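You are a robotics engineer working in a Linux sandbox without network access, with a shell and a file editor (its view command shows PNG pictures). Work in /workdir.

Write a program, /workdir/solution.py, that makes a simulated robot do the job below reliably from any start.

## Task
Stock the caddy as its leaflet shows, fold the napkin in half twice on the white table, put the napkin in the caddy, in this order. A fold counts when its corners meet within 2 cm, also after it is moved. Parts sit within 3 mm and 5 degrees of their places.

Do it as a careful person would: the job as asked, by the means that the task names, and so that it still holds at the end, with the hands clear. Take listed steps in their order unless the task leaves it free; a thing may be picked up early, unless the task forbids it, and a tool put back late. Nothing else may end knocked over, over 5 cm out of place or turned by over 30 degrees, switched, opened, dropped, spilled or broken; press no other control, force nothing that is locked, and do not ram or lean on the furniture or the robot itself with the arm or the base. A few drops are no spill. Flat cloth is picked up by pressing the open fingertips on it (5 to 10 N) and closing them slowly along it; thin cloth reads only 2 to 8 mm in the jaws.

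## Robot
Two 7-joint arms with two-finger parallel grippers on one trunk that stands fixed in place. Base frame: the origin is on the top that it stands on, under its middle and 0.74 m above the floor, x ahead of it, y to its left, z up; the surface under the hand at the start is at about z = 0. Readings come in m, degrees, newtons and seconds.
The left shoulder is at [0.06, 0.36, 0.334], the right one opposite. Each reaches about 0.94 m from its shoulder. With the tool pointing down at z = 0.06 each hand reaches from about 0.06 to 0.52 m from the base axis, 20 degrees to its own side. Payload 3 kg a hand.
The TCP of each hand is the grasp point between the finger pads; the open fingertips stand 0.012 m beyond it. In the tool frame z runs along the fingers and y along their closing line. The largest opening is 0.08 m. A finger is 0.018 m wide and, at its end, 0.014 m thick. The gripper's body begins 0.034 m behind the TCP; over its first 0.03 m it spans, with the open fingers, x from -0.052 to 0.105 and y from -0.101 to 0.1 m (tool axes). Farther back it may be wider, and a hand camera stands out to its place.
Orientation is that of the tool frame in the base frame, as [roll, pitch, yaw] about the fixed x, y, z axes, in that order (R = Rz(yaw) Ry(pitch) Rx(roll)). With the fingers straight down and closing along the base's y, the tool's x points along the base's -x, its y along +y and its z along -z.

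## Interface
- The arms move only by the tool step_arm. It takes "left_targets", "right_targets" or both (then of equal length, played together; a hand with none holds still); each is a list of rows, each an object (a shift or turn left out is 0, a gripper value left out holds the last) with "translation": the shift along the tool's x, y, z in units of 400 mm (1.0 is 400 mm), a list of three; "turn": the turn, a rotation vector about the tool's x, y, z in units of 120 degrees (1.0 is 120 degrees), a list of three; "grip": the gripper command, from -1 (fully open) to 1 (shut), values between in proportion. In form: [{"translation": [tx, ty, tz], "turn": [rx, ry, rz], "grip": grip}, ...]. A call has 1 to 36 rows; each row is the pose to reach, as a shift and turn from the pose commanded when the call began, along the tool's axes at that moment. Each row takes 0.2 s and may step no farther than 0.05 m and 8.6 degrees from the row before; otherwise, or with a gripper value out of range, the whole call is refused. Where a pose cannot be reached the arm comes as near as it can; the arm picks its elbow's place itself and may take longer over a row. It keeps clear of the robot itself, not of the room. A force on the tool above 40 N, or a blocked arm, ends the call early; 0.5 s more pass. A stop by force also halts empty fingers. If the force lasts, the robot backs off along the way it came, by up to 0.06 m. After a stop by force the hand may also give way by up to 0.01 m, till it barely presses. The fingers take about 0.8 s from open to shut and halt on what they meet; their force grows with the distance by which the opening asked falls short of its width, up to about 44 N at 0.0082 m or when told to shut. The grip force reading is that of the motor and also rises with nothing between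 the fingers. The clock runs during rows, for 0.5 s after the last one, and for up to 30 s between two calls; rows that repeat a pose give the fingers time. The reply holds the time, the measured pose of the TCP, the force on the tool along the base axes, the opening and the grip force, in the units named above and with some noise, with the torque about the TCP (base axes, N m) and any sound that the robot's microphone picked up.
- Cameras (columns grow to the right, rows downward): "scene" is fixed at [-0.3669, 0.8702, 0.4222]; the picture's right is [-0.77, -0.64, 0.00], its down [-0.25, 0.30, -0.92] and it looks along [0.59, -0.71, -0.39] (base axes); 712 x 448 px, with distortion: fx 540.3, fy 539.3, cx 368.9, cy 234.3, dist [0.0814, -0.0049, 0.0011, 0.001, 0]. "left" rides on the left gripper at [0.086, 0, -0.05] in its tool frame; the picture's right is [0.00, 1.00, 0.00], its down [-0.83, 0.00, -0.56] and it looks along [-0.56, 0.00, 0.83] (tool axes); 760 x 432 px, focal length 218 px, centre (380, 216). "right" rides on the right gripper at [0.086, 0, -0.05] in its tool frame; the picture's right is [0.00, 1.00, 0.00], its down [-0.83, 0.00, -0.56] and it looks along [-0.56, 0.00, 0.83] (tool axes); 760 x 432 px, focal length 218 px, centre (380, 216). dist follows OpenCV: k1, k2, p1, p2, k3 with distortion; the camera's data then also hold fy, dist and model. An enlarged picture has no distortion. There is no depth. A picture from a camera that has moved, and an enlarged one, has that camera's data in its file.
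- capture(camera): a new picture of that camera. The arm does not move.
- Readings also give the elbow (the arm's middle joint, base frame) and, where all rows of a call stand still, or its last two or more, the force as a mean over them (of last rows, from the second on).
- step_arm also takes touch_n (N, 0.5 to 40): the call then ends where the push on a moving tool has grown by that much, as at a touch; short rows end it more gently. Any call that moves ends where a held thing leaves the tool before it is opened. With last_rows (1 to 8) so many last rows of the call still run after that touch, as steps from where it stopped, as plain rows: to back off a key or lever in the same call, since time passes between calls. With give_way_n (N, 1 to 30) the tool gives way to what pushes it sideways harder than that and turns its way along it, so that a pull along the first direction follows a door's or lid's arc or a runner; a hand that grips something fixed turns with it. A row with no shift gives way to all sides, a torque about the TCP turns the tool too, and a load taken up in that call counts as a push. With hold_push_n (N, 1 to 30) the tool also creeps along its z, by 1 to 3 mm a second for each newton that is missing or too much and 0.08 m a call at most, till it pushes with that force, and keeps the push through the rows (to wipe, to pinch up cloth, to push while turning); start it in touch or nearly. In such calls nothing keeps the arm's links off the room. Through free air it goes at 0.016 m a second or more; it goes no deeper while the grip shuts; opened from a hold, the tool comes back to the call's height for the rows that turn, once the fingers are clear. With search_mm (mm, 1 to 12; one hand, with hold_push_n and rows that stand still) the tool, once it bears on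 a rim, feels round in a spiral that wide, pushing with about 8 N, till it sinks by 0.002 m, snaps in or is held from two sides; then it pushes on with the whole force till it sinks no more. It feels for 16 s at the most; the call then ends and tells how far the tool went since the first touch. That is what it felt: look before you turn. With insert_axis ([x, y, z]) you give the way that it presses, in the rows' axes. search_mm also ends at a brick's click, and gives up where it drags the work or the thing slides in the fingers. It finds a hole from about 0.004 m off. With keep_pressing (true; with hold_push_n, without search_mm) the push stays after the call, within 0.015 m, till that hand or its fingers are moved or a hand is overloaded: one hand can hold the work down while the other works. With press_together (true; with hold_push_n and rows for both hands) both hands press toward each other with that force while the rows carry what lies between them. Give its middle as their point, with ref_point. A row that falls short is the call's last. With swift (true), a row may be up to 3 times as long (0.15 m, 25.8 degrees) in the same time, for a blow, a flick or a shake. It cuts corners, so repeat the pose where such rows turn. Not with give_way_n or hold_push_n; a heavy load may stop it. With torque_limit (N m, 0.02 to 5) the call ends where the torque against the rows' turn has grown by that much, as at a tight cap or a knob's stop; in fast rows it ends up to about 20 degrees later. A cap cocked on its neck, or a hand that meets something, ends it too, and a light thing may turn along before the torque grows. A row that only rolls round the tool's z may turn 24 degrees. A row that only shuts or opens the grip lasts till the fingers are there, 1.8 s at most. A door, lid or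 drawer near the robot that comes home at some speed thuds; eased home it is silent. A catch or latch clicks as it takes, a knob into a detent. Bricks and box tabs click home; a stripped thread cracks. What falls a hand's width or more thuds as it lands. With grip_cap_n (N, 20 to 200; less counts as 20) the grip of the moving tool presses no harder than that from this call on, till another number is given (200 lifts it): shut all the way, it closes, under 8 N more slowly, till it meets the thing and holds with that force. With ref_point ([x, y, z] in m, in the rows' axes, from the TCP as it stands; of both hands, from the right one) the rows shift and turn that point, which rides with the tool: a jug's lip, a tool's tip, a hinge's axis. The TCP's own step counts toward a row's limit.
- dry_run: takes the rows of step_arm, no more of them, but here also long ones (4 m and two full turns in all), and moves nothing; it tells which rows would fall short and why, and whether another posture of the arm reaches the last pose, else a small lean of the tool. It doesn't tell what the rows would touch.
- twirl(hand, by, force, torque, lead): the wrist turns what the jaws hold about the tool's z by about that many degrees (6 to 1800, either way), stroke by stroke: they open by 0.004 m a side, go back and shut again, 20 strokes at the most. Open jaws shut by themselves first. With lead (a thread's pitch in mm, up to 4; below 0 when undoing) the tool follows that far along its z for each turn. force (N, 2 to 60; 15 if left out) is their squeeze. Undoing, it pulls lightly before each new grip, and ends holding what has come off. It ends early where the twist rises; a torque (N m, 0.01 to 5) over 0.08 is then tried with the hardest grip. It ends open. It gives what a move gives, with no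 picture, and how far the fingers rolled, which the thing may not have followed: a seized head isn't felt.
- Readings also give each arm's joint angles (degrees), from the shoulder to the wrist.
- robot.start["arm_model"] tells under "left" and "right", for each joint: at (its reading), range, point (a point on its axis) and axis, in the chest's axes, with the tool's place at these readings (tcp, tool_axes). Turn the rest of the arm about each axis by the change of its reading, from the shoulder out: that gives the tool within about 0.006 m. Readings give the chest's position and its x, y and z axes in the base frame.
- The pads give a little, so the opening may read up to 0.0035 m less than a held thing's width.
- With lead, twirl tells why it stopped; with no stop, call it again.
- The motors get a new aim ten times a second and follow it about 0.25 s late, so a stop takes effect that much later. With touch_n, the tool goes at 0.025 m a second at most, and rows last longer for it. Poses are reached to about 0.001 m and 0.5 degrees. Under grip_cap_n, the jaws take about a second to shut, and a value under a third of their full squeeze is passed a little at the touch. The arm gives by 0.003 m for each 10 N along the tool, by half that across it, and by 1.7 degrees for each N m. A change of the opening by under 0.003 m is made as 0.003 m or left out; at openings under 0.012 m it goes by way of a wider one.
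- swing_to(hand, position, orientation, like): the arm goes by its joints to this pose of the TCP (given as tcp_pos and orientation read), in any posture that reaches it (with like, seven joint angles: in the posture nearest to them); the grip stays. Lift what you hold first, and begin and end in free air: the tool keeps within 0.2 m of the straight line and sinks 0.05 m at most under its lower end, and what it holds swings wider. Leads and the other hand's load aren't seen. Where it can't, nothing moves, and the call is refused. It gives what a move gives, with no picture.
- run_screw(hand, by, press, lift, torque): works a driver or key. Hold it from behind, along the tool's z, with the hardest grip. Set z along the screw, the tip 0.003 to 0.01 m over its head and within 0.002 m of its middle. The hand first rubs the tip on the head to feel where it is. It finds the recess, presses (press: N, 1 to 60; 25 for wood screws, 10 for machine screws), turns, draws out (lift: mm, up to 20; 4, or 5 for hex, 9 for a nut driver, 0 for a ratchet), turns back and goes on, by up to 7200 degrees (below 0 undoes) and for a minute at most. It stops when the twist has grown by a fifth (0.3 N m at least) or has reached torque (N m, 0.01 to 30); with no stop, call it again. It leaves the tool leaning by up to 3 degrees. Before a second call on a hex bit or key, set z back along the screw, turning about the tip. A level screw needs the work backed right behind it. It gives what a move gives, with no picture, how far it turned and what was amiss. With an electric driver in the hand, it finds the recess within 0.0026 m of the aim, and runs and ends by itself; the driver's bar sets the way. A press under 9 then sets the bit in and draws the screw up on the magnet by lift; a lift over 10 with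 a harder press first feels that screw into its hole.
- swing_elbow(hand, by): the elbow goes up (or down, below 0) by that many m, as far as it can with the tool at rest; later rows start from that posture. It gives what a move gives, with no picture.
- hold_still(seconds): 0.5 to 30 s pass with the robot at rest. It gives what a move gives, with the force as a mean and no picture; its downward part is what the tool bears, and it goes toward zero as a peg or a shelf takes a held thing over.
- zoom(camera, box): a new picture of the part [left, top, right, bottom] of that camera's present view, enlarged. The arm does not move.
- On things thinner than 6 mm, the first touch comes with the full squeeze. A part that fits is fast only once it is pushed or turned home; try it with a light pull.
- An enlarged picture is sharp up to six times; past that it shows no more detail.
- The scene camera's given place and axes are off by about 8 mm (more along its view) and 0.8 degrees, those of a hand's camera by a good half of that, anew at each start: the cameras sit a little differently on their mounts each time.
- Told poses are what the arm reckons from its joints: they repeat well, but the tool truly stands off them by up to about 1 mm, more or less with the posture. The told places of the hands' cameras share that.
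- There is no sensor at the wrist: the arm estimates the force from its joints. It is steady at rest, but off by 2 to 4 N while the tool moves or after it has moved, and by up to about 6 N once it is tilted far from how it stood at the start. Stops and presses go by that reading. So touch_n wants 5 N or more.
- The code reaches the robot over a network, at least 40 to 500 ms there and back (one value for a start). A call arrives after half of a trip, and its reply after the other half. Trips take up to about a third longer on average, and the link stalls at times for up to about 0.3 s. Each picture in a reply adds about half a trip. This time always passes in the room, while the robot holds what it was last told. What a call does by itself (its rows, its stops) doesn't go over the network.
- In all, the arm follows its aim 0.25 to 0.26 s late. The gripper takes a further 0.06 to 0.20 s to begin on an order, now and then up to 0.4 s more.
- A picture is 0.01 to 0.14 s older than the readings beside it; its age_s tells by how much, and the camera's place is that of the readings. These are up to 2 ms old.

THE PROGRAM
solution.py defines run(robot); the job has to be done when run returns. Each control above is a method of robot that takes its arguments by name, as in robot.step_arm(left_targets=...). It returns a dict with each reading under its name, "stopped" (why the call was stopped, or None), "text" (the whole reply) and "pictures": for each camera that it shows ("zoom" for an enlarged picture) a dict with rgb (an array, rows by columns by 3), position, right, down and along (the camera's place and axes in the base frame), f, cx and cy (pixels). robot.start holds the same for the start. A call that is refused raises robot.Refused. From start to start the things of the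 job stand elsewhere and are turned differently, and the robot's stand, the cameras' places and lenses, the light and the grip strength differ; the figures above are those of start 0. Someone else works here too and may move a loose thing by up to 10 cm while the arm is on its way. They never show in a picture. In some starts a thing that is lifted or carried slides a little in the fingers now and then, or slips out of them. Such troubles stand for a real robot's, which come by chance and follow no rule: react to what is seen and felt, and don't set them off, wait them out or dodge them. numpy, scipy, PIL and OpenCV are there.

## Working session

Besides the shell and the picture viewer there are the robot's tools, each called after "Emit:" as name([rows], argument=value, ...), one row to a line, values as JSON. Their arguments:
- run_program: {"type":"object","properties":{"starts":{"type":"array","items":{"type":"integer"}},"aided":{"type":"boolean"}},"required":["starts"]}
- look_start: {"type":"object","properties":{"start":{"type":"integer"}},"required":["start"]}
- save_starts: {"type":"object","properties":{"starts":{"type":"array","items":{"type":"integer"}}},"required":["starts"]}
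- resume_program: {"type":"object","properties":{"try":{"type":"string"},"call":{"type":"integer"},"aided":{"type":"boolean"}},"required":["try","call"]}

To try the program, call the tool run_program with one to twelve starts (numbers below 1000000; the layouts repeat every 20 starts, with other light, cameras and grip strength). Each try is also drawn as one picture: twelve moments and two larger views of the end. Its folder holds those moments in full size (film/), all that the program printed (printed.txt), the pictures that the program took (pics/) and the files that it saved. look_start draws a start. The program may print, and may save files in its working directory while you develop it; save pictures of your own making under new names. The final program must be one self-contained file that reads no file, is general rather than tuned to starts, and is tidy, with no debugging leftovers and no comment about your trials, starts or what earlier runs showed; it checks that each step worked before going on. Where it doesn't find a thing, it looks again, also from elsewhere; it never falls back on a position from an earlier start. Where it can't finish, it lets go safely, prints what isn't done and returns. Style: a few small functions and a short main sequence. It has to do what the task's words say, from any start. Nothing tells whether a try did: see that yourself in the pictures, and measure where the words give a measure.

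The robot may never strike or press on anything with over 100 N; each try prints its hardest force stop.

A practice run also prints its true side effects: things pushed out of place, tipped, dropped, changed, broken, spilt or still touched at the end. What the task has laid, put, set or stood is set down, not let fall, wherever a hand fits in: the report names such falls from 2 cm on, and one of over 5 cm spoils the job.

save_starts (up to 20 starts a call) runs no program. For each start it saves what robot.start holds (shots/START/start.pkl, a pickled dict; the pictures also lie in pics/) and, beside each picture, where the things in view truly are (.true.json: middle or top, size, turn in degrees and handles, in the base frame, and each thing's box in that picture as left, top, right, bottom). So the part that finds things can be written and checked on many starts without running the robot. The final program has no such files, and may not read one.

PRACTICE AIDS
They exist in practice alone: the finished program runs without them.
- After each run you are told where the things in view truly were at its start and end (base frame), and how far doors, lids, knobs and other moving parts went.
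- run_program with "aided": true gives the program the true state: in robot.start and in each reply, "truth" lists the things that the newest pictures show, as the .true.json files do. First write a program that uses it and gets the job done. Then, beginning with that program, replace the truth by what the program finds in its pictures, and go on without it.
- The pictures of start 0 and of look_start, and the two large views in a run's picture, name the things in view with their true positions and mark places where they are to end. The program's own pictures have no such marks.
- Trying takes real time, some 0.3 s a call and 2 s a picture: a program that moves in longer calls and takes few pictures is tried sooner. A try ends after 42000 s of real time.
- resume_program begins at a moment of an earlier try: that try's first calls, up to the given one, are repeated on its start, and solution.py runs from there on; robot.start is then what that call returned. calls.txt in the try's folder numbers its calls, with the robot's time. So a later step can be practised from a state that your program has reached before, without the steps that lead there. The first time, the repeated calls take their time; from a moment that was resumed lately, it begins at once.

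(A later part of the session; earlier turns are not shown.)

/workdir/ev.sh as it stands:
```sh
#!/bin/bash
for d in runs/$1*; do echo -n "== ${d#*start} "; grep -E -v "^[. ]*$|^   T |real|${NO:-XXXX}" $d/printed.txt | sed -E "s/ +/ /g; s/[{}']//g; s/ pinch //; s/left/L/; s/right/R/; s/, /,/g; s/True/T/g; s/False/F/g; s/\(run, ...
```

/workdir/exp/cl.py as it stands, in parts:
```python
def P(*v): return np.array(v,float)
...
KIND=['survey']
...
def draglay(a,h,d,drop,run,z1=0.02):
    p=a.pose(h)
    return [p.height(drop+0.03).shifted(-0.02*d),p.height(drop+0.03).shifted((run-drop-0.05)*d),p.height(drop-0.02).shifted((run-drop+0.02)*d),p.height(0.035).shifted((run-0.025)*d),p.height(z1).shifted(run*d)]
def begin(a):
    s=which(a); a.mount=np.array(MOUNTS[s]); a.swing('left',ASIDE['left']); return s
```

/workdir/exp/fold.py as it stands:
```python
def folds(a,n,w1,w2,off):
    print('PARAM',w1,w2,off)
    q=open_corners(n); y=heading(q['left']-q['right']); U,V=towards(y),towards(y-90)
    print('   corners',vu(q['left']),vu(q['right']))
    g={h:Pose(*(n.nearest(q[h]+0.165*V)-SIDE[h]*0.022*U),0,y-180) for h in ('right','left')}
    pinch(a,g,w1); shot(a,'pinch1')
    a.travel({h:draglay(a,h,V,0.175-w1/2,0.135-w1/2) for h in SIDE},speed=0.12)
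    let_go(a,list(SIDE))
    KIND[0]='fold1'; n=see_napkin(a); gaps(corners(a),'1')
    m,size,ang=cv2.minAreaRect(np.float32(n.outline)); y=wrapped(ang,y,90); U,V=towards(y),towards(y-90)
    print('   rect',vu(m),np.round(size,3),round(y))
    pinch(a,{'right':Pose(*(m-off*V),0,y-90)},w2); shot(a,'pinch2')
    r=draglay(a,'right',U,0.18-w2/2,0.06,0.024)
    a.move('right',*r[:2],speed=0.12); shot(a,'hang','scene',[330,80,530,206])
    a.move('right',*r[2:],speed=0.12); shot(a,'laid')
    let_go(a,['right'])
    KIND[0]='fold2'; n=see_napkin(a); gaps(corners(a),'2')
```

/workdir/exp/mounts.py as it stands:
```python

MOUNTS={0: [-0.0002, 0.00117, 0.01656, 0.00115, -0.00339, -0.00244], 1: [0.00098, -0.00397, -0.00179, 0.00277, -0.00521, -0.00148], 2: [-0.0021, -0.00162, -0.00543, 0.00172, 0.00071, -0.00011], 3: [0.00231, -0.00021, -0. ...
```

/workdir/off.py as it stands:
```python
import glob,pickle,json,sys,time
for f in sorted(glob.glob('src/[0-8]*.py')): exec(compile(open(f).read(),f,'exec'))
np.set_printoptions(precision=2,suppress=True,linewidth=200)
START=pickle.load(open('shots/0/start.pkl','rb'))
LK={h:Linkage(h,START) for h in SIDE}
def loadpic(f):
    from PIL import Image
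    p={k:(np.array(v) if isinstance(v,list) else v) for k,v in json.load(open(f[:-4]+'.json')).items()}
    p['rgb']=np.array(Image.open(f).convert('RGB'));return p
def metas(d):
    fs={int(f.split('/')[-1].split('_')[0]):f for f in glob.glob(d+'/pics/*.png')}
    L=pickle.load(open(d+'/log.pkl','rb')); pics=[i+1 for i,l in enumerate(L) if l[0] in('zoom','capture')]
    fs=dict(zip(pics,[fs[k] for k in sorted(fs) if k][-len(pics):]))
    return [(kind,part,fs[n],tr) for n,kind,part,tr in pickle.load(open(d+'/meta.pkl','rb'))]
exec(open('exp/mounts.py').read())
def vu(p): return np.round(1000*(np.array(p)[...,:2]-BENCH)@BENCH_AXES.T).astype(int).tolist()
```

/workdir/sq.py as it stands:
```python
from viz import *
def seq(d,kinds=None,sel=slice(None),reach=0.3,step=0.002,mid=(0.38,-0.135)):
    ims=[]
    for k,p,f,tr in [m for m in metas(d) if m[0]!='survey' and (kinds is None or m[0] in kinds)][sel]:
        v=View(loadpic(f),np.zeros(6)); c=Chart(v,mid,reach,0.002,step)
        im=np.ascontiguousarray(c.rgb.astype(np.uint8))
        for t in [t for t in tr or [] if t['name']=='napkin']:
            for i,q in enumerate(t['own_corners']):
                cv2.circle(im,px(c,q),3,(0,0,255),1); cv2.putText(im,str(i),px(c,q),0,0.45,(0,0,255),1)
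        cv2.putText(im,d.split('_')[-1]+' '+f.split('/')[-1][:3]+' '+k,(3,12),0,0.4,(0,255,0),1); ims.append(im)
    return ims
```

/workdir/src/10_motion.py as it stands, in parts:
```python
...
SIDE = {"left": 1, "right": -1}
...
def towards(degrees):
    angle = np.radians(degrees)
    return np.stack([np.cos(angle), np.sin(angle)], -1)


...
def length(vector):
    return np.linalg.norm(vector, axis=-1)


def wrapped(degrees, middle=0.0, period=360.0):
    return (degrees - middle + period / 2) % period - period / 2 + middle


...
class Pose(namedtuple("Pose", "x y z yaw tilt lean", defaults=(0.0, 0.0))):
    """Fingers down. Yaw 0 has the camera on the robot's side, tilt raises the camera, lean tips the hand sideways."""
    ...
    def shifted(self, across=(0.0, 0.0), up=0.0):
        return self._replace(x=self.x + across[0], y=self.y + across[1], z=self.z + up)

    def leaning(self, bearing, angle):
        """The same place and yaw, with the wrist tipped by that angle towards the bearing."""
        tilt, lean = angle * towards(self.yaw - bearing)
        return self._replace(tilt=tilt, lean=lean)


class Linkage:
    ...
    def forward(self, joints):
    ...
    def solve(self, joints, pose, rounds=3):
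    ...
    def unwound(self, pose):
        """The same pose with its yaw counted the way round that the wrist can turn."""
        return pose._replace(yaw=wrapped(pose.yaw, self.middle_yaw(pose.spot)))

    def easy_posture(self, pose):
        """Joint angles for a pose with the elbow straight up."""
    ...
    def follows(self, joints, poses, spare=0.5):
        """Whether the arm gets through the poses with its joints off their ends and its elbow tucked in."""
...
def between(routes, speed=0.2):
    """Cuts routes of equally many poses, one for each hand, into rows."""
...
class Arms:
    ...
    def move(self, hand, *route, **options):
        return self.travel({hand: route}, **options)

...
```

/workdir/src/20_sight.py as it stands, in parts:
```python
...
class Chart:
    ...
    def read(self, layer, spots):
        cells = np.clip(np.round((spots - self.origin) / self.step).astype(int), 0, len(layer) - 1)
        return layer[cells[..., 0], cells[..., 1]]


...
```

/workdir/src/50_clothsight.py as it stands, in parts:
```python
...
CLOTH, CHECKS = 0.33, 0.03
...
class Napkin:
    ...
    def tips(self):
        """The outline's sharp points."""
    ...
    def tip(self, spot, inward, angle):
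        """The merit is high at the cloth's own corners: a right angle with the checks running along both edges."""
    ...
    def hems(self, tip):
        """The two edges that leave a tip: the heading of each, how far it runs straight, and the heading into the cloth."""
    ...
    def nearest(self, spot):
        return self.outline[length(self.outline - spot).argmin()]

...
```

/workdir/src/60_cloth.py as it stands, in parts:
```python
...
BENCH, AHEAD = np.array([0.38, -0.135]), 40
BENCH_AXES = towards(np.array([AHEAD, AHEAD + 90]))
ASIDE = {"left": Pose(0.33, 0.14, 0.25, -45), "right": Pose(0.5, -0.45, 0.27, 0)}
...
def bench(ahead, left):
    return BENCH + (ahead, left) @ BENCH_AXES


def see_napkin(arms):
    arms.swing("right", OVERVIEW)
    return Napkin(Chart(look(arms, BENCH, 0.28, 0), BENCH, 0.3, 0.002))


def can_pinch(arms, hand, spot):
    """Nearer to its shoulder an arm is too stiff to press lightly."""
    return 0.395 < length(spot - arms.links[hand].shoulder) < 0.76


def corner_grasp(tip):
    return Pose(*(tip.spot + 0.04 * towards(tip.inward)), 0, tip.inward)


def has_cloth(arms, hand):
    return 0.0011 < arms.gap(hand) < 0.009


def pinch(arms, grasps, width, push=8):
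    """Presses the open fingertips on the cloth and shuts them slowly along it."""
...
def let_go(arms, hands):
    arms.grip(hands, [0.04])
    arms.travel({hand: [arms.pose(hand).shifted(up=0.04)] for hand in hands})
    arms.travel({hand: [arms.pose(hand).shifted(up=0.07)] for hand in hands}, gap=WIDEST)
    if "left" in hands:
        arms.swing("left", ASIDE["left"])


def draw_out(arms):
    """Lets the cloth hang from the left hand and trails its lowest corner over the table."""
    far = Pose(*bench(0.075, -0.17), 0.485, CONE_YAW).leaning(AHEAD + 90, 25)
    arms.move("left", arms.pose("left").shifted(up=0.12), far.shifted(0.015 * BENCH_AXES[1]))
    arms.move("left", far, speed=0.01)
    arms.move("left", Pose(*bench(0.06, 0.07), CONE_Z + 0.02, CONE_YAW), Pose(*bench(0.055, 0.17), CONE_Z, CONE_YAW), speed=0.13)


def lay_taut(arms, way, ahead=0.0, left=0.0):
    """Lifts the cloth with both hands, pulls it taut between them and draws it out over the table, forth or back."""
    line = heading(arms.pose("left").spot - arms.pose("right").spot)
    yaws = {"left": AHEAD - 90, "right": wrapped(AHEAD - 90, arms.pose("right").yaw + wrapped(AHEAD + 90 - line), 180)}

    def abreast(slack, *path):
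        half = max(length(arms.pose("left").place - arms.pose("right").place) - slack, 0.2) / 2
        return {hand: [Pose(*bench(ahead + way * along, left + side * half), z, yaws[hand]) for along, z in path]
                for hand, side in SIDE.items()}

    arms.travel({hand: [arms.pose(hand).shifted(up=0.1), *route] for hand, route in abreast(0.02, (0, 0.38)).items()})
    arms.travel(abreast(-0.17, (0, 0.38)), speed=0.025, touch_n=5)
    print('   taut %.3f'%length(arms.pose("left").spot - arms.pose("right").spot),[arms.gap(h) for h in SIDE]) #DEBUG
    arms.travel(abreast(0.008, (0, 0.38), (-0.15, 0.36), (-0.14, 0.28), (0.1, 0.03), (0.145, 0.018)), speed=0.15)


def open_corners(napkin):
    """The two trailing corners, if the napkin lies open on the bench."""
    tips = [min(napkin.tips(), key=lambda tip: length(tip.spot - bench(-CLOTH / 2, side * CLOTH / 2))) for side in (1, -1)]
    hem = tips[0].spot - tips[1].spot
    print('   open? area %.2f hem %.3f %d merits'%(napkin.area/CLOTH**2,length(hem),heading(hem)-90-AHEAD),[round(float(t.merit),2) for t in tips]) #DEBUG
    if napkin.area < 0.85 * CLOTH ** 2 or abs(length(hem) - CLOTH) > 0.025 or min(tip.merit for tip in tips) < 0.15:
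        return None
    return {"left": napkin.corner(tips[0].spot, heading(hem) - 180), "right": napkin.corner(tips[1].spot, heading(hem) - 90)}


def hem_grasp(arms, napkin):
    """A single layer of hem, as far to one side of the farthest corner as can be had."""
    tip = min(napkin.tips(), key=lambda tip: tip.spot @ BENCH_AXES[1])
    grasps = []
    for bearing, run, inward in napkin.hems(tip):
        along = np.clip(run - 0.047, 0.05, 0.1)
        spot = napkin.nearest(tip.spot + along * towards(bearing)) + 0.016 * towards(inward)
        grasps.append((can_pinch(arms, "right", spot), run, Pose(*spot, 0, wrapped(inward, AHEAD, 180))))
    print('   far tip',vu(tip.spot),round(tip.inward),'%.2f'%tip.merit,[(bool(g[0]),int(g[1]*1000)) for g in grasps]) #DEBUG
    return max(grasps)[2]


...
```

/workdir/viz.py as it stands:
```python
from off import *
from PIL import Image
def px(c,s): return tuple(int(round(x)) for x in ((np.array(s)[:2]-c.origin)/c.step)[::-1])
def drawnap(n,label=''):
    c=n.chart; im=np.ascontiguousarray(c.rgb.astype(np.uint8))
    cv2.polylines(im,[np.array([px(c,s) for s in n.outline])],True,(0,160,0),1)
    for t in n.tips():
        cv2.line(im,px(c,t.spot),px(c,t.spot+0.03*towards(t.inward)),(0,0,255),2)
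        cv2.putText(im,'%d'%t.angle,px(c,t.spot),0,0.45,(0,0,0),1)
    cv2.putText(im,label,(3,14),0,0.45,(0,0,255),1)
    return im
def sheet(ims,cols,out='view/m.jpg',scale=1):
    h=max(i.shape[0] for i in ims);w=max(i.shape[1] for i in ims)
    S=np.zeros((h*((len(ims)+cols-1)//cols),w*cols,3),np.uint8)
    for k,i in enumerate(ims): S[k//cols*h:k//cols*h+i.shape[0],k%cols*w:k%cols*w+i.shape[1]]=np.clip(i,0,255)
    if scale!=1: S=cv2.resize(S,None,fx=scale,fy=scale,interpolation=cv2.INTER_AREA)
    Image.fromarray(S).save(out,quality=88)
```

View /workdir/view/m.jpg

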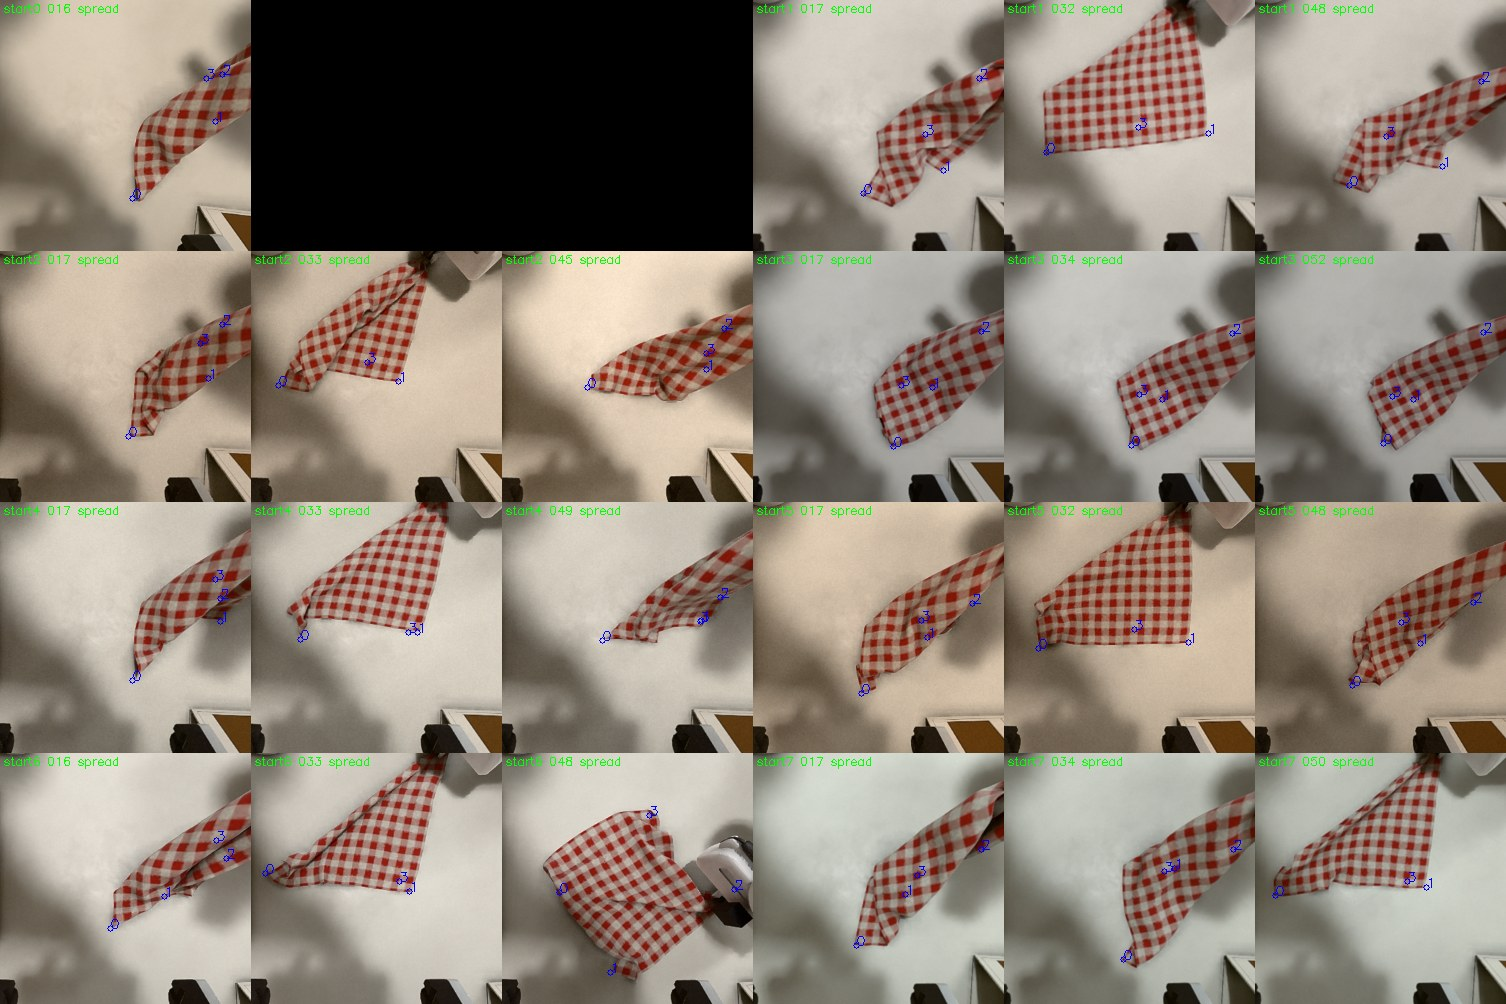

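```bash
cd /workdir
python3 - <<'E'
s=open('src/60_cloth.py').read()
a=s.index('def draw_out'); b=s.index('def open_corners'); c=s.index('def hem_grasp')
s=s[:a]+'''def draw_out(arms):
    """Lets the cloth hang from the left hand and trails its lowest corner over the table."""
    far = Pose(*bench(0.075, -0.17), 0.485, CONE_YAW).leaning(AHEAD + 90, 25)
    arms.move("left", arms.pose("left").shifted(up=0.12), far.shifted(0.015 * BENCH_AXES[1]))
    arms.move("left", far, speed=0.01)
    arms.move("left", Pose(*bench(0.07, 0.1), 0.2, CONE_YAW), Pose(*bench(0.07, 0.2), 0.16, CONE_YAW), speed=0.13)


def lay_taut(arms, first, last, left):
    """Lifts the cloth with both hands, pulls it taut between them and draws it out from the first line to the last."""
    def abreast(slack, *path):
        half = max(length(arms.pose("left").place - arms.pose("right").place) - slack, 0.22) / 2
        return {hand: [Pose(*bench(ahead, left + side * min(half, 0.225)), z, AHEAD - 90) for ahead, z in path]
                for hand, side in SIDE.items()}

    way, drop = np.sign(last - first), abs(last - first) - 0.05
    aloft = 0.04, drop + 0.1
    arms.travel({hand: [arms.pose(hand).shifted(up=0.08), *route] for hand, route in abreast(0.02, aloft).items()})
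    arms.travel(abreast(-0.15, aloft), speed=0.025, touch_n=5)
    print('   taut %.3f'%length(arms.pose("left").spot - arms.pose("right").spot),[arms.gap(h) for h in SIDE]) #DEBUG
    arms.travel(abreast(0.008, aloft, (first, drop + 0.06), (first + way * 0.04, drop), (last - way * 0.06, 0.04),
                        (last, 0.02)), speed=0.15)


'''+s[b:c]+'''def hem_grasps(napkin, tip):
    """For both edges at a tip, how far it runs straight and a pinch that closes along it."""
    for bearing, run, inward in napkin.hems(tip):
        spot = napkin.nearest(tip.spot + np.clip(run - 0.04, 0.042, FARTHEST) * towards(bearing))
        yield run, Pose(*(spot + 0.013 * towards(inward)), 0, inward)


def outermost(napkin, bearing):
    return max(napkin.tips(), key=lambda tip: tip.spot @ towards(bearing))


def pinch_right(arms, grasp):
    pinch(arms, {"right": grasp._replace(yaw=wrapped(grasp.yaw, AHEAD - 10, 180))}, 0.048)


def open_out(arms):
    """With a hem in the left hand. Laid along its diagonal, the cloth bares the opposite hem for the right hand."""
    draw_out(arms)
    napkin = see_napkin(arms)
    grasps = hem_grasps(napkin, outermost(napkin, AHEAD - 90))
    pinch_right(arms, max((can_pinch(arms, "right", grasp.spot), run, grasp) for run, grasp in grasps)[2])
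    lay_taut(arms, 0.17, -0.07, 0.03)
    let_go(arms, ["right"])
    napkin = see_napkin(arms)
    _, (_, grasp) = hem_grasps(napkin, outermost(napkin, AHEAD - 20))
    (_, grasp), _ = hem_grasps(napkin, outermost(napkin, AHEAD - 20))
    pinch_right(arms, grasp)
    lay_taut(arms, -0.15, 0.165, -0.015)
'''
s=s.replace('''    _, (_, grasp) = hem_grasps(napkin, outermost(napkin, AHEAD - 20))\n''','').replace('0.85 * CLOTH','0.76 * CLOTH').replace('< 0.009','< 0.014').replace('FARTHEST','0.045')
s=s.replace('''def corner_grasp(tip):
    return Pose(*(tip.spot + 0.04 * towards(tip.inward)), 0, tip.inward)


''','')
open('src/60_cloth.py','w').write(s)
s=open('exp/fold.py').read()
s=s.replace("draglay(a,h,V,0.175-w1/2,0.135-w1/2)","draglay(a,h,V,0.175-w1/2,0.14-((g['left'].spot+g['right'].spot)/2-BENCH)@V)")
open('exp/fold.py','w').write(s)
E
cat > exp/e16.py <<'E'
def main(a):
    global CONE_YAW,CAP
    CAP=190
    s=begin(a); KIND[0]='spread'
    CONE_YAW=(-50,-140)[s//4]; side=s%4==3
    print('CONE',CONE_YAW,'side',side)
    for k in range(4):
        try:
            if not has_cloth(a,'left'):
                n=see_napkin(a); a.swing('right',ASIDE['right'])
                t=max((t for t in n.tips() if can_pinch(a,'left',t.spot)),key=lambda t:t.merit)
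                G=list(hem_grasps(n,t))
                pinch(a,{'left':(G[side] if k==0 else max(G))[1]},0.048)
            open_out(a)
            let_go(a,list(SIDE)); n=see_napkin(a)
            if open_corners(n):
                CAP=a.now['time_s']+75
                return folds(a,n,(0.05,0.07)[s%2],*((0.07,0),(0.07,0.03),(0.07,0.05),(0.055,0.03))[s//2%4])
        except Trouble as e:
            print('TROUBLE',e)
            if KIND[0]!='spread': return
            let_go(a,['right'] if has_cloth(a,'left') else list(SIDE))
        if a.now['time_s']>85: return
        a.swing('right',ASIDE['right'])
E
./build.sh exp/mounts.py exp/cl.py exp/fold.py exp/e16.py
cat > /tmp/dry.py <<'E'
from off import *
import off
class Fake(Arms):
    def __init__(s): s.links=LK; s.now={}; s.P={}
    def pose(s,h): return s.P[h]
    def gap(s,h): return 0.002
    def swing(s,h,p): p=LK[h].unwound(p); s.P[h]=p; s.now[h+'_joint angles']=LK[h].easy_posture(p)
    def travel(s,routes,speed=0.2,gap=None,**o):
        lines=[[s.P[h],*map(LK[h].unwound,r)] for h,r in routes.items()]
        T=dict(zip(routes,between(lines,speed)))
        if 'touch_n' in o and len(T)==2:
            k=1+sum(length(l.spot-r.spot)<s.taut for l,r in zip(T['left'],T['right'])); T={h:t[:k] for h,t in T.items()}
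        for h,t in T.items():
            q=s.now[h+'_joint angles']; ok=LK[h].follows(q,t); m=99;e=-9
            for p in t:
                q=LK[h].solve(q,p); lo,hi=LK[h].model['range'].T; m=min(m,*(q-lo),*(hi-q)); e=max(e,SIDE[h]*(LK[h].forward(q)[3][3][1]-LK[h].shoulder[1]))
            s.now[h+'_joint angles']=q; s.P[h]=t[-1]; print(f"{h[0]}{'' if ok else '!!'}{m:.0f}/{e*100:.0f}",end=' ')
        return {'stopped':None}
if __name__=='__main__':
 for off.CONE_YAW in(-50,-140):
  for y0,y1 in((-200,85),(-110,-5)):
    a=Fake(); a.swing('left',Pose(*bench(.05,-.07),0.014,y0)); draw_out(a); print('|',end='')
    a.swing('right',Pose(*bench(.04,-.08),0.014,y1)); a.taut=0.42; lay_taut(a,0.17,-0.07,0.03); print('|',end='')
    a.swing('right',Pose(*bench(.08,-.02),0.014,-5)); a.taut=0.31; lay_taut(a,-0.15,0.165,-0.015); print()
E
python3 - < /tmp/dry.py; cp /tmp/dry.py dry.py
```

```text
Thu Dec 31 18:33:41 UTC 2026
l58/-15 l67/-16 l15/-1 |l17/5 r26/-0 l16/12 r35/-0    taut 0.428 [0.002, 0.002]
l8/12 r18/-0 |l13/5 r31/1 l40/7 r44/1    taut 0.318 [0.002, 0.002]
l27/6 r14/6 
l58/-14 l68/-15 l15/-2 |l17/4 r26/-0 l16/10 r35/-0    taut 0.428 [0.002, 0.002]
l8/9 r18/-0 |l13/3 r31/1 l39/4 r44/1    taut 0.318 [0.002, 0.002]
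l26/4 r14/6 
l58/-14 l68/-15 l15/-2 |l17/4 r26/-0 l16/7 r35/-0    taut 0.428 [0.002, 0.002]
l8/7 r18/-0 |l13/0 r31/1 l39/2 r44/1    taut 0.318 [0.002, 0.002]
l26/1 r14/6 
l58/-14 l68/-14 l15/-3 |l17/2 r26/-0 l16/5 r35/-0    taut 0.428 [0.002, 0.002]
l8/5 r18/-0 |l13/-2 r31/1 l40/-1 r44/1    taut 0.318 [0.002, 0.002]
l27/-1 r14/6 
```

Emit:
run_program(starts=[0,1,2,3,4,5,6,7], aided=true)

```text
start 0: the program ran to its end; ended at 96 s after 41 calls; force stops 0; side effects: tc napkin is still touched; picture: runs/019_start0/film.png
truly, at the start (base frame, m): white salt shaker middle [0.402, -0.447, 0.04], turned 90.0 degrees; black pepper shaker middle [0.402, -0.52, 0.04], turned 90.0 degrees; hot sauce bottle middle [0.402, -0.593, 0.064], turned -90.0 degrees; honey pot middle [0.328, -0.56, 0.031], turned 90.0 degrees; honey pot lid middle [0.328, -0.48, 0.021], turned 90.0 degrees; steel shaker cap middle [0.254, -0.447, 0.014], turned 90.0 degrees; steel shaker cap middle [0.254, -0.52, 0.014], turned 90.0 degrees; black sauce cap middle [0.254, -0.593, 0.015], turned 90.0 degrees; napkin middle [0.411, -0.239, 0.024], its own corners [[0.364, -0.354, 0.004], [0.411, -0.261, 0.001], [0.502, -0.132, 0.001], [0.342, -0.228, 0.006]], 22% lying open; white table top [0.365, -0.085, 0.0], turned -90.0 degrees; caddy top [0.328, -0.52, 0.006], turned -90.0 degrees; wooden table caddy middle [0.357, -0.52, 0.011], turned -90.0 degrees; leaflet middle [0.659, 0.196, 0.133], turned -97.0 degrees
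truly, at the end (base frame, m): white salt shaker middle [0.402, -0.447, 0.04], turned 90.0 degrees; black pepper shaker middle [0.402, -0.52, 0.04], turned 90.0 degrees; hot sauce bottle middle [0.402, -0.593, 0.064], turned -90.0 degrees; honey pot middle [0.328, -0.56, 0.031], turned 90.0 degrees; honey pot lid middle [0.328, -0.48, 0.021], turned 90.0 degrees; steel shaker cap middle [0.254, -0.447, 0.014], turned 90.0 degrees; steel shaker cap middle [0.254, -0.52, 0.014], turned 90.0 degrees; black sauce cap middle [0.254, -0.593, 0.015], turned 90.0 degrees; napkin middle [0.351, -0.106, 0.006], its own corners [[0.345, -0.263, 0.001], [0.435, -0.071, 0.001], [0.25, 0.095, 0.001], [0.36, -0.088, 0.001]], 60% lying open; white table top [0.365, -0.085, 0.0], turned -90.0 degrees; caddy top [0.328, -0.52, 0.006], turned -90.0 degrees; leaflet middle [0.659, 0.196, 0.133], turned -97.0 degrees; folded beige shorts middle [0.346, 0.325, 0.024], turned -89.0 degrees; folded grey shorts middle [0.338, 0.322, 0.008], turned -91.0 degrees; blue shorts middle [0.334, 0.352, 0.04], its own corners (two of the hem, then the upper outer ends) [[0.391, 0.168, 0.034], [0.407, 0.186, 0.042], [0.487, 0.3, 0.033], [0.487, 0.289, 0.042]], the middle of its top edge [0.495, 0.48, 0.048], 33% lying open

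start 1: the program ran to its end; ended at 110 s after 49 calls; force stops 0; side effects: none; picture: runs/019_start1/film.png
truly, at the start (base frame, m): white salt shaker middle [0.402, -0.447, 0.04], turned 90.0 degrees; black pepper shaker middle [0.402, -0.52, 0.04], turned 90.0 degrees; hot sauce bottle middle [0.402, -0.593, 0.064], turned -90.0 degrees; honey pot middle [0.328, -0.56, 0.031], turned 90.0 degrees; honey pot lid middle [0.328, -0.48, 0.021], turned 90.0 degrees; steel shaker cap middle [0.254, -0.447, 0.014], turned 90.0 degrees; steel shaker cap middle [0.254, -0.52, 0.014], turned 90.0 degrees; black sauce cap middle [0.254, -0.593, 0.015], turned 90.0 degrees; napkin middle [0.411, -0.239, 0.024], its own corners [[0.364, -0.354, 0.004], [0.411, -0.261, 0.001], [0.502, -0.132, 0.001], [0.342, -0.228, 0.006]], 22% lying open; white table top [0.365, -0.085, 0.0], turned -90.0 degrees; caddy top [0.328, -0.52, 0.006], turned -90.0 degrees; wooden table caddy middle [0.357, -0.52, 0.011], turned -90.0 degrees; leaflet middle [0.632, 0.268, 0.133], turned -95.0 degrees
truly, at the end (base frame, m): white salt shaker middle [0.402, -0.447, 0.04], turned 90.0 degrees; black pepper shaker middle [0.402, -0.52, 0.04], turned 90.0 degrees; hot sauce bottle middle [0.402, -0.593, 0.064], turned -90.0 degrees; honey pot middle [0.328, -0.56, 0.031], turned 90.0 degrees; honey pot lid middle [0.328, -0.48, 0.021], turned 90.0 degrees; steel shaker cap middle [0.254, -0.447, 0.014], turned 90.0 degrees; steel shaker cap middle [0.254, -0.52, 0.014], turned 90.0 degrees; black sauce cap middle [0.254, -0.593, 0.015], turned 90.0 degrees; napkin middle [0.449, -0.092, 0.008], its own corners [[0.393, -0.309, 0.001], [0.367, -0.023, 0.001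], [0.39, 0.053, 0.004], [0.618, -0.156, 0.001]], 59% lying open; white table top [0.365, -0.085, 0.0], turned -90.0 degrees; caddy top [0.328, -0.52, 0.006], turned -90.0 degrees; blue shorts middle [0.334, 0.352, 0.04], its own corners (two of the hem, then the upper outer ends) [[0.391, 0.168, 0.034], [0.407, 0.186, 0.042], [0.487, 0.3, 0.033], [0.487, 0.289, 0.042]], the middle of its top edge [0.495, 0.48, 0.048], 33% lying open; folded beige shorts middle [0.346, 0.325, 0.024], turned -89.0 degrees; folded grey shorts middle [0.338, 0.322, 0.008], turned -91.0 degrees; leaflet middle [0.632, 0.268, 0.133], turned -95.0 degrees; wooden table caddy middle [0.357, -0.52, 0.011], turned -90.0 degrees

start 2: the program ran to its end; ended at 162 s after 61 calls; force stops 0; side effects: none; picture: runs/019_start2/film.png
truly, at the start (base frame, m): white salt shaker middle [0.402, -0.447, 0.04], turned 90.0 degrees; black pepper shaker middle [0.402, -0.52, 0.04], turned 90.0 degrees; hot sauce bottle middle [0.402, -0.593, 0.064], turned -90.0 degrees; honey pot middle [0.328, -0.56, 0.031], turned 90.0 degrees; honey pot lid middle [0.328, -0.48, 0.021], turned 90.0 degrees; steel shaker cap middle [0.254, -0.447, 0.014], turned 90.0 degrees; steel shaker cap middle [0.254, -0.52, 0.014], turned 90.0 degrees; black sauce cap middle [0.254, -0.593, 0.015], turned 90.0 degrees; napkin middle [0.411, -0.239, 0.024], its own corners [[0.364, -0.354, 0.004], [0.411, -0.261, 0.001], [0.502, -0.132, 0.001], [0.342, -0.228, 0.006]], 22% lying open; white table top [0.365, -0.085, 0.0], turned -90.0 degrees; caddy top [0.328, -0.52, 0.006], turned -90.0 degrees; wooden table caddy middle [0.357, -0.52, 0.011], turned -90.0 degrees; leaflet middle [0.632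, 0.228, 0.133], turned -94.0 degrees
truly, at the end (base frame, m): white salt shaker middle [0.402, -0.447, 0.04], turned 90.0 degrees; black pepper shaker middle [0.402, -0.52, 0.04], turned 90.0 degrees; hot sauce bottle middle [0.402, -0.593, 0.064], turned -90.0 degrees; honey pot middle [0.328, -0.56, 0.031], turned 90.0 degrees; honey pot lid middle [0.328, -0.48, 0.021], turned 90.0 degrees; steel shaker cap middle [0.254, -0.447, 0.014], turned 90.0 degrees; steel shaker cap middle [0.254, -0.52, 0.014], turned 90.0 degrees; black sauce cap middle [0.254, -0.593, 0.015], turned 90.0 degrees; napkin middle [0.445, -0.133, 0.013], its own corners [[0.428, -0.236, 0.001], [0.448, -0.177, 0.001], [0.34, -0.025, 0.007], [0.497, -0.272, 0.017]], 29% lying open; white table top [0.365, -0.085, 0.0], turned -90.0 degrees; caddy top [0.328, -0.52, 0.006], turned -90.0 degrees; blue shorts middle [0.334, 0.352, 0.04], its own corners (two of the hem, then the upper outer ends) [[0.391, 0.168, 0.034], [0.407, 0.186, 0.042], [0.487, 0.3, 0.033], [0.487, 0.289, 0.042]], the middle of its top edge [0.495, 0.48, 0.048], 33% lying open; folded beige shorts middle [0.346, 0.325, 0.024], turned -89.0 degrees; folded grey shorts middle [0.338, 0.322, 0.008], turned -91.0 degrees; leaflet middle [0.632, 0.228, 0.133], turned -94.0 degrees; wooden table caddy middle [0.357, -0.52, 0.011], turned -90.0 degrees

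start 3: the program ran to its end; ended at 150 s after 55 calls; force stops 0; side effects: none; picture: runs/019_start3/film.png
truly, at the start (base frame, m): white salt shaker middle [0.402, -0.447, 0.04], turned 90.0 degrees; black pepper shaker middle [0.402, -0.52, 0.04], turned 90.0 degrees; hot sauce bottle middle [0.402, -0.593, 0.064], turned -90.0 degrees; honey pot middle [0.328, -0.56, 0.031], turned 90.0 degrees; honey pot lid middle [0.328, -0.48, 0.021], turned 90.0 degrees; steel shaker cap middle [0.254, -0.447, 0.014], turned 90.0 degrees; steel shaker cap middle [0.254, -0.52, 0.014], turned 90.0 degrees; black sauce cap middle [0.254, -0.593, 0.015], turned 90.0 degrees; napkin middle [0.411, -0.239, 0.024], its own corners [[0.363, -0.354, 0.004], [0.411, -0.261, 0.001], [0.502, -0.132, 0.001], [0.342, -0.228, 0.006]], 22% lying open; white table top [0.365, -0.085, 0.0], turned -90.0 degrees; caddy top [0.328, -0.52, 0.006], turned -90.0 degrees; wooden table caddy middle [0.357, -0.52, 0.011], turned -90.0 degrees; leaflet middle [0.643, 0.222, 0.133], turned -90.0 degrees
truly, at the end (base frame, m): white salt shaker middle [0.402, -0.447, 0.04], turned 90.0 degrees; black pepper shaker middle [0.402, -0.52, 0.04], turned 90.0 degrees; hot sauce bottle middle [0.402, -0.593, 0.064], turned -90.0 degrees; honey pot middle [0.328, -0.56, 0.031], turned 90.0 degrees; honey pot lid middle [0.328, -0.48, 0.021], turned 90.0 degrees; steel shaker cap middle [0.254, -0.447, 0.014], turned 90.0 degrees; steel shaker cap middle [0.254, -0.52, 0.014], turned 90.0 degrees; black sauce cap middle [0.254, -0.593, 0.015], turned 90.0 degrees; napkin middle [0.479, -0.084, 0.003], its own corners [[0.656, -0.178, 0.001], [0.391, -0.237, 0.023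], [0.296, 0.068, 0.001], [0.431, -0.113, 0.003]], 68% lying open; white table top [0.365, -0.085, 0.0], turned -90.0 degrees; caddy top [0.328, -0.52, 0.006], turned -90.0 degrees; blue shorts middle [0.334, 0.352, 0.04], its own corners (two of the hem, then the upper outer ends) [[0.391, 0.168, 0.034], [0.407, 0.186, 0.042], [0.487, 0.3, 0.033], [0.487, 0.289, 0.042]], the middle of its top edge [0.495, 0.479, 0.048], 33% lying open; folded beige shorts middle [0.346, 0.325, 0.024], turned -89.0 degrees; folded grey shorts middle [0.338, 0.322, 0.008], turned -91.0 degrees; leaflet middle [0.643, 0.222, 0.133], turned -90.0 degrees; wooden table caddy middle [0.357, -0.52, 0.011], turned -90.0 degrees

start 4: the program ran to its end; ended at 86 s after 35 calls; force stops 0; side effects: none; picture: runs/019_start4/film.png
truly, at the start (base frame, m): white salt shaker middle [0.402, -0.447, 0.04], turned 90.0 degrees; black pepper shaker middle [0.402, -0.52, 0.04], turned 90.0 degrees; hot sauce bottle middle [0.402, -0.593, 0.064], turned -90.0 degrees; honey pot middle [0.328, -0.56, 0.031], turned 90.0 degrees; honey pot lid middle [0.328, -0.48, 0.021], turned 90.0 degrees; steel shaker cap middle [0.254, -0.447, 0.014], turned 90.0 degrees; steel shaker cap middle [0.254, -0.52, 0.014], turned 90.0 degrees; black sauce cap middle [0.254, -0.593, 0.015], turned 90.0 degrees; napkin middle [0.411, -0.239, 0.024], its own corners [[0.364, -0.354, 0.004], [0.411, -0.261, 0.001], [0.502, -0.132, 0.001], [0.342, -0.228, 0.006]], 22% lying open; white table top [0.365, -0.085, 0.0], turned -90.0 degrees; caddy top [0.328, -0.52, 0.006], turned -90.0 degrees; wooden table caddy middle [0.357, -0.52, 0.011], turned -90.0 degrees; leaflet middle [0.649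, 0.197, 0.133], turned -92.0 degrees
truly, at the end (base frame, m): white salt shaker middle [0.402, -0.447, 0.04], turned 90.0 degrees; black pepper shaker middle [0.402, -0.52, 0.04], turned 90.0 degrees; hot sauce bottle middle [0.402, -0.593, 0.064], turned -90.0 degrees; honey pot middle [0.328, -0.56, 0.031], turned 90.0 degrees; honey pot lid middle [0.328, -0.48, 0.021], turned 90.0 degrees; steel shaker cap middle [0.254, -0.447, 0.014], turned 90.0 degrees; steel shaker cap middle [0.254, -0.52, 0.014], turned 90.0 degrees; black sauce cap middle [0.254, -0.593, 0.015], turned 90.0 degrees; napkin middle [0.488, -0.098, 0.006], its own corners [[0.388, -0.29, 0.01], [0.552, -0.128, 0.001], [0.374, 0.052, 0.002], [0.596, -0.18, 0.001]], 38% lying open; white table top [0.365, -0.085, 0.0], turned -90.0 degrees; caddy top [0.328, -0.52, 0.006], turned -90.0 degrees; blue shorts middle [0.334, 0.352, 0.04], its own corners (two of the hem, then the upper outer ends) [[0.391, 0.168, 0.034], [0.407, 0.186, 0.042], [0.487, 0.3, 0.033], [0.487, 0.289, 0.042]], the middle of its top edge [0.495, 0.48, 0.048], 33% lying open; folded beige shorts middle [0.346, 0.325, 0.024], turned -89.0 degrees; folded grey shorts middle [0.338, 0.322, 0.008], turned -91.0 degrees; leaflet middle [0.649, 0.197, 0.133], turned -92.0 degrees; wooden table caddy middle [0.357, -0.52, 0.011], turned -90.0 degrees

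start 5: the program ran to its end; ended at 72 s after 33 calls; force stops 1, the hardest at 40 N; side effects: tc napkin is still touched; picture: runs/019_start5/film.png
truly, at the start (base frame, m): white salt shaker middle [0.402, -0.447, 0.04], turned 90.0 degrees; black pepper shaker middle [0.402, -0.52, 0.04], turned 90.0 degrees; hot sauce bottle middle [0.402, -0.593, 0.064], turned -90.0 degrees; honey pot middle [0.328, -0.56, 0.031], turned 90.0 degrees; honey pot lid middle [0.328, -0.48, 0.021], turned 90.0 degrees; steel shaker cap middle [0.254, -0.447, 0.014], turned 90.0 degrees; steel shaker cap middle [0.254, -0.52, 0.014], turned 90.0 degrees; black sauce cap middle [0.254, -0.593, 0.015], turned 90.0 degrees; napkin middle [0.411, -0.239, 0.024], its own corners [[0.364, -0.354, 0.004], [0.411, -0.261, 0.001], [0.502, -0.132, 0.001], [0.342, -0.228, 0.006]], 22% lying open; white table top [0.365, -0.085, 0.0], turned -90.0 degrees; caddy top [0.328, -0.52, 0.006], turned -90.0 degrees; wooden table caddy middle [0.357, -0.52, 0.011], turned -90.0 degrees; leaflet middle [0.651, 0.173, 0.133], turned -89.0 degrees
truly, at the end (base frame, m): white salt shaker middle [0.402, -0.447, 0.04], turned 90.0 degrees; black pepper shaker middle [0.402, -0.52, 0.04], turned 90.0 degrees; hot sauce bottle middle [0.402, -0.593, 0.064], turned -90.0 degrees; honey pot middle [0.328, -0.56, 0.031], turned 90.0 degrees; honey pot lid middle [0.328, -0.48, 0.021], turned 90.0 degrees; steel shaker cap middle [0.254, -0.447, 0.014], turned 90.0 degrees; steel shaker cap middle [0.254, -0.52, 0.014], turned 90.0 degrees; black sauce cap middle [0.254, -0.593, 0.015], turned 90.0 degrees; napkin middle [0.322, 0.005, 0.057], its own corners [[0.414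, -0.13, 0.001], [0.405, -0.042, 0.001], [0.31, 0.089, 0.12], [0.249, 0.021, 0.02]], 20% lying open; white table top [0.365, -0.085, 0.0], turned -90.0 degrees; caddy top [0.328, -0.52, 0.006], turned -90.0 degrees; folded beige shorts middle [0.346, 0.325, 0.024], turned -89.0 degrees; blue shorts middle [0.334, 0.352, 0.04], its own corners (two of the hem, then the upper outer ends) [[0.391, 0.168, 0.034], [0.407, 0.186, 0.042], [0.487, 0.3, 0.033], [0.487, 0.289, 0.042]], the middle of its top edge [0.495, 0.48, 0.048], 33% lying open; folded grey shorts middle [0.338, 0.322, 0.008], turned -91.0 degrees; leaflet middle [0.651, 0.173, 0.133], turned -89.0 degrees; wooden table caddy middle [0.357, -0.52, 0.011], turned -90.0 degrees

start 6: the program ran to its end; ended at 97 s after 42 calls; force stops 1, the hardest at 49 N; side effects: tc napkin is still touched; picture: runs/019_start6/film.png
truly, at the start (base frame, m): white salt shaker middle [0.402, -0.447, 0.04], turned 90.0 degrees; black pepper shaker middle [0.402, -0.52, 0.04], turned 90.0 degrees; hot sauce bottle middle [0.402, -0.593, 0.064], turned -90.0 degrees; honey pot middle [0.328, -0.56, 0.031], turned 90.0 degrees; honey pot lid middle [0.328, -0.48, 0.021], turned 90.0 degrees; steel shaker cap middle [0.254, -0.447, 0.014], turned 90.0 degrees; steel shaker cap middle [0.254, -0.52, 0.014], turned 90.0 degrees; black sauce cap middle [0.254, -0.593, 0.015], turned 90.0 degrees; napkin middle [0.411, -0.239, 0.024], its own corners [[0.364, -0.354, 0.004], [0.411, -0.261, 0.001], [0.502, -0.132, 0.001], [0.342, -0.228, 0.006]], 22% lying open; white table top [0.365, -0.085, 0.0], turned -90.0 degrees; caddy top [0.328, -0.52, 0.006], turned -90.0 degrees; wooden table caddy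 middle [0.357, -0.52, 0.011], turned -90.0 degrees; leaflet middle [0.67, 0.295, 0.133], turned -87.0 degrees
truly, at the end (base frame, m): white salt shaker middle [0.402, -0.447, 0.04], turned 90.0 degrees; black pepper shaker middle [0.402, -0.52, 0.04], turned 90.0 degrees; hot sauce bottle middle [0.402, -0.593, 0.064], turned -90.0 degrees; honey pot middle [0.328, -0.56, 0.031], turned 90.0 degrees; honey pot lid middle [0.328, -0.48, 0.021], turned 90.0 degrees; steel shaker cap middle [0.254, -0.447, 0.014], turned 90.0 degrees; steel shaker cap middle [0.254, -0.52, 0.014], turned 90.0 degrees; black sauce cap middle [0.254, -0.593, 0.015], turned 90.0 degrees; napkin middle [0.317, 0.01, 0.058], its own corners [[0.327, -0.11, 0.008], [0.462, -0.014, 0.001], [0.299, 0.104, 0.114], [0.263, 0.029, 0.007]], 24% lying open; white table top [0.365, -0.085, 0.0], turned -90.0 degrees; caddy top [0.328, -0.52, 0.006], turned -90.0 degrees; folded beige shorts middle [0.346, 0.325, 0.024], turned -89.0 degrees; blue shorts middle [0.334, 0.352, 0.04], its own corners (two of the hem, then the upper outer ends) [[0.391, 0.168, 0.034], [0.407, 0.186, 0.042], [0.487, 0.3, 0.033], [0.487, 0.289, 0.042]], the middle of its top edge [0.495, 0.48, 0.048], 33% lying open; folded grey shorts middle [0.338, 0.322, 0.008], turned -91.0 degrees; leaflet middle [0.67, 0.295, 0.133], turned -87.0 degrees

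start 7: the program ran to its end; ended at 92 s after 35 calls; force stops 0; side effects: none; picture: runs/019_start7/film.png
truly, at the start (base frame, m): white salt shaker middle [0.402, -0.447, 0.04], turned 90.0 degrees; black pepper shaker middle [0.402, -0.52, 0.04], turned 90.0 degrees; hot sauce bottle middle [0.402, -0.593, 0.064], turned -90.0 degrees; honey pot middle [0.328, -0.56, 0.031], turned 90.0 degrees; honey pot lid middle [0.328, -0.48, 0.021], turned 90.0 degrees; steel shaker cap middle [0.254, -0.447, 0.014], turned 90.0 degrees; steel shaker cap middle [0.254, -0.52, 0.014], turned 90.0 degrees; black sauce cap middle [0.254, -0.593, 0.015], turned 90.0 degrees; napkin middle [0.411, -0.239, 0.024], its own corners [[0.364, -0.354, 0.004], [0.411, -0.261, 0.001], [0.502, -0.132, 0.001], [0.342, -0.228, 0.006]], 22% lying open; white table top [0.365, -0.085, 0.0], turned -90.0 degrees; caddy top [0.328, -0.52, 0.006], turned -90.0 degrees; wooden table caddy middle [0.357, -0.52, 0.011], turned -90.0 degrees; leaflet middle [0.639, 0.263, 0.133], turned -93.0 degrees
truly, at the end (base frame, m): white salt shaker middle [0.402, -0.447, 0.04], turned 90.0 degrees; black pepper shaker middle [0.402, -0.52, 0.04], turned 90.0 degrees; hot sauce bottle middle [0.402, -0.593, 0.064], turned -90.0 degrees; honey pot middle [0.328, -0.56, 0.031], turned 90.0 degrees; honey pot lid middle [0.328, -0.48, 0.021], turned 90.0 degrees; steel shaker cap middle [0.254, -0.447, 0.014], turned 90.0 degrees; steel shaker cap middle [0.254, -0.52, 0.014], turned 90.0 degrees; black sauce cap middle [0.254, -0.593, 0.015], turned 90.0 degrees; napkin middle [0.458, -0.043, 0.004], its own corners [[0.626, -0.141, 0.002], [0.478, -0.218, 0.001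], [0.258, 0.03, 0.001], [0.349, -0.069, 0.002]], 53% lying open; white table top [0.365, -0.085, 0.0], turned -90.0 degrees; caddy top [0.328, -0.52, 0.006], turned -90.0 degrees; blue shorts middle [0.334, 0.352, 0.04], its own corners (two of the hem, then the upper outer ends) [[0.391, 0.168, 0.034], [0.407, 0.186, 0.042], [0.487, 0.3, 0.033], [0.487, 0.289, 0.042]], the middle of its top edge [0.495, 0.48, 0.048], 33% lying open; folded beige shorts middle [0.346, 0.325, 0.024], turned -89.0 degrees; folded grey shorts middle [0.338, 0.322, 0.008], turned -91.0 degrees; leaflet middle [0.639, 0.263, 0.133], turned -93.0 degrees; wooden table caddy middle [0.357, -0.52, 0.011], turned -90.0 degrees
```

```bash
cd /workdir && X=900 ./ev.sh 019; rm -f view/m.jpg; python3 - <<'E'
from sq import *
ims=[]
for s in range(8):
    r=seq(f'runs/019_start{s}',sel=slice(0,4),reach=0.25); z=r[0]*0; r=r[1:]; ims+=r+[z]*(3-len(r))
sheet(ims,6)
E
```

```text
== 0 CONE -50 side F;L [47,-85] -198 0.0 22.1 ;! L miss;L [60,-46] -111 0.002 44.5 ;R [118,8] -6 0.0022 65.2 ; taut 0.277 [0.002,0.0022];R [133,18] 12 0.0 92.1 ;! R miss;

== 1 CONE -50 side F;L [48,-87] -198 0.0021 17.1 ; swing refused R [ 0.45 -0.02 0.13 27.58 0. 0. ];R [127,41] 28 0.0021 40.2 ;TROUBLE a move ended early: out of reach;R [63,-80] -10 0.0039 68.1 ; taut 0.357 [0.0021,0.0036];R [70,1] 0 0.0021 91.8 ; taut 0.304 [0.0021,0.0021]; open? area 0.60 hem 0.145 -10 merits [-0.21,0.34];

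== 2 CONE -50 side F;L [48,-85] -197 0.0022 19.1 ;R [36,69] 70 0.0022 44.2 ; taut 0.268 [0.0022,0.0018];R [102,-24] 4 0.0022 72.4 ; taut 0.307 [0.0022,0.0022]; open? area 0.90 hem 0.323 -2 merits [0.22,0.36];PARAM 0.05 0.07 0.03; open? area 0.90 hem 0.323 -2 merits [0.22,0.36]; corners [-101,138] [-104,-188];R [59,-160] -51 0.0022 110.2 ;L [61,118] -51 0.0022 116.7 ; GAPS 1 03: 9,12: 26; rect [71,-18] [0.173 0.344] 130;R [41,-18] 40 0.013 146.5 ; GAPS 2 01: 62,03: 79,13: 108;

== 3 CONE -50 side T;L [52,-48] -103 0.0014 24.3 ;R [57,-28] -36 0.0028 51.6 ; taut 0.307 [0.0014,0.0028];! R hand cannotthe napkin where it lies;R [39,-30] -40 0.012 100.1 ; taut 0.307 [0.0014,0.0067];R [77,-95] -44 0.0021 129.1 ; taut 0.354 [0.0014,0.0018]; open? area 0.69 hem 0.331 -20 merits [0.39,-0.09];

== 4 CONE -140 side F;L [49,-86] -199 0.0021 18.7 ;R [61,-72] 38 0.0029 42.6 ; taut 0.380 [0.0021,0.0027];R [77,-26] -12 0.0021 68.2 ; taut 0.309 [0.0021,0.0021]; open? area 0.37 hem 0.031 -51 merits [-0.2,0.0];

== 5 CONE -140 side F;L [47,-86] -198 0.0022 17.2 ; swing refused R [ 0.4 -0.1 0.13 -0.95 0. 0. ];R [36,18] -1 0.0 39.1 ;! R miss; swing refused R [ 0.4 -0.09 0.13 1.3 0. 0. ];R [46,24] 1 0.0 67.6 ;! R miss;EXC Trouble(a move ended early: stopped in row 2 (L hand): the force on the tool passed its limit at 40 N (the readings are from after the stop) (hand on the other arm);

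== 6 CONE -140 side F;L [47,-87] -199 0.0022 20.2 ; swing refused R [ 0.4 -0.07 0.13 7.62 0. 0. ];R [61,35] 8 0.0018 46.3 ; taut 0.280 [0.0021,0.0017];R [120,43] -2 0.002 71.8 ;TROUBLE a move ended early: out of reach; swing refused R [ 0.42 -0.01 0.13 52.61 0. 0. ];TROUBLE a move ended early: stopped in row 9 (R hand): the force on the tool passed its limit at 49 N (the readings are from after the stop) (hand on the other arm);

== 7 CONE -140 side T;L [51,-48] -104 0.0016 18.1 ;R [54,-9] -5 0.0039 45.4 ; taut 0.291 [0.0016,0.0021];R [51,-96] -43 0.0021 71.8 ; taut 0.352 [0.0016,0.0021]; open? area 0.54 hem 0.330 0 merits [0.39,0.3];
```

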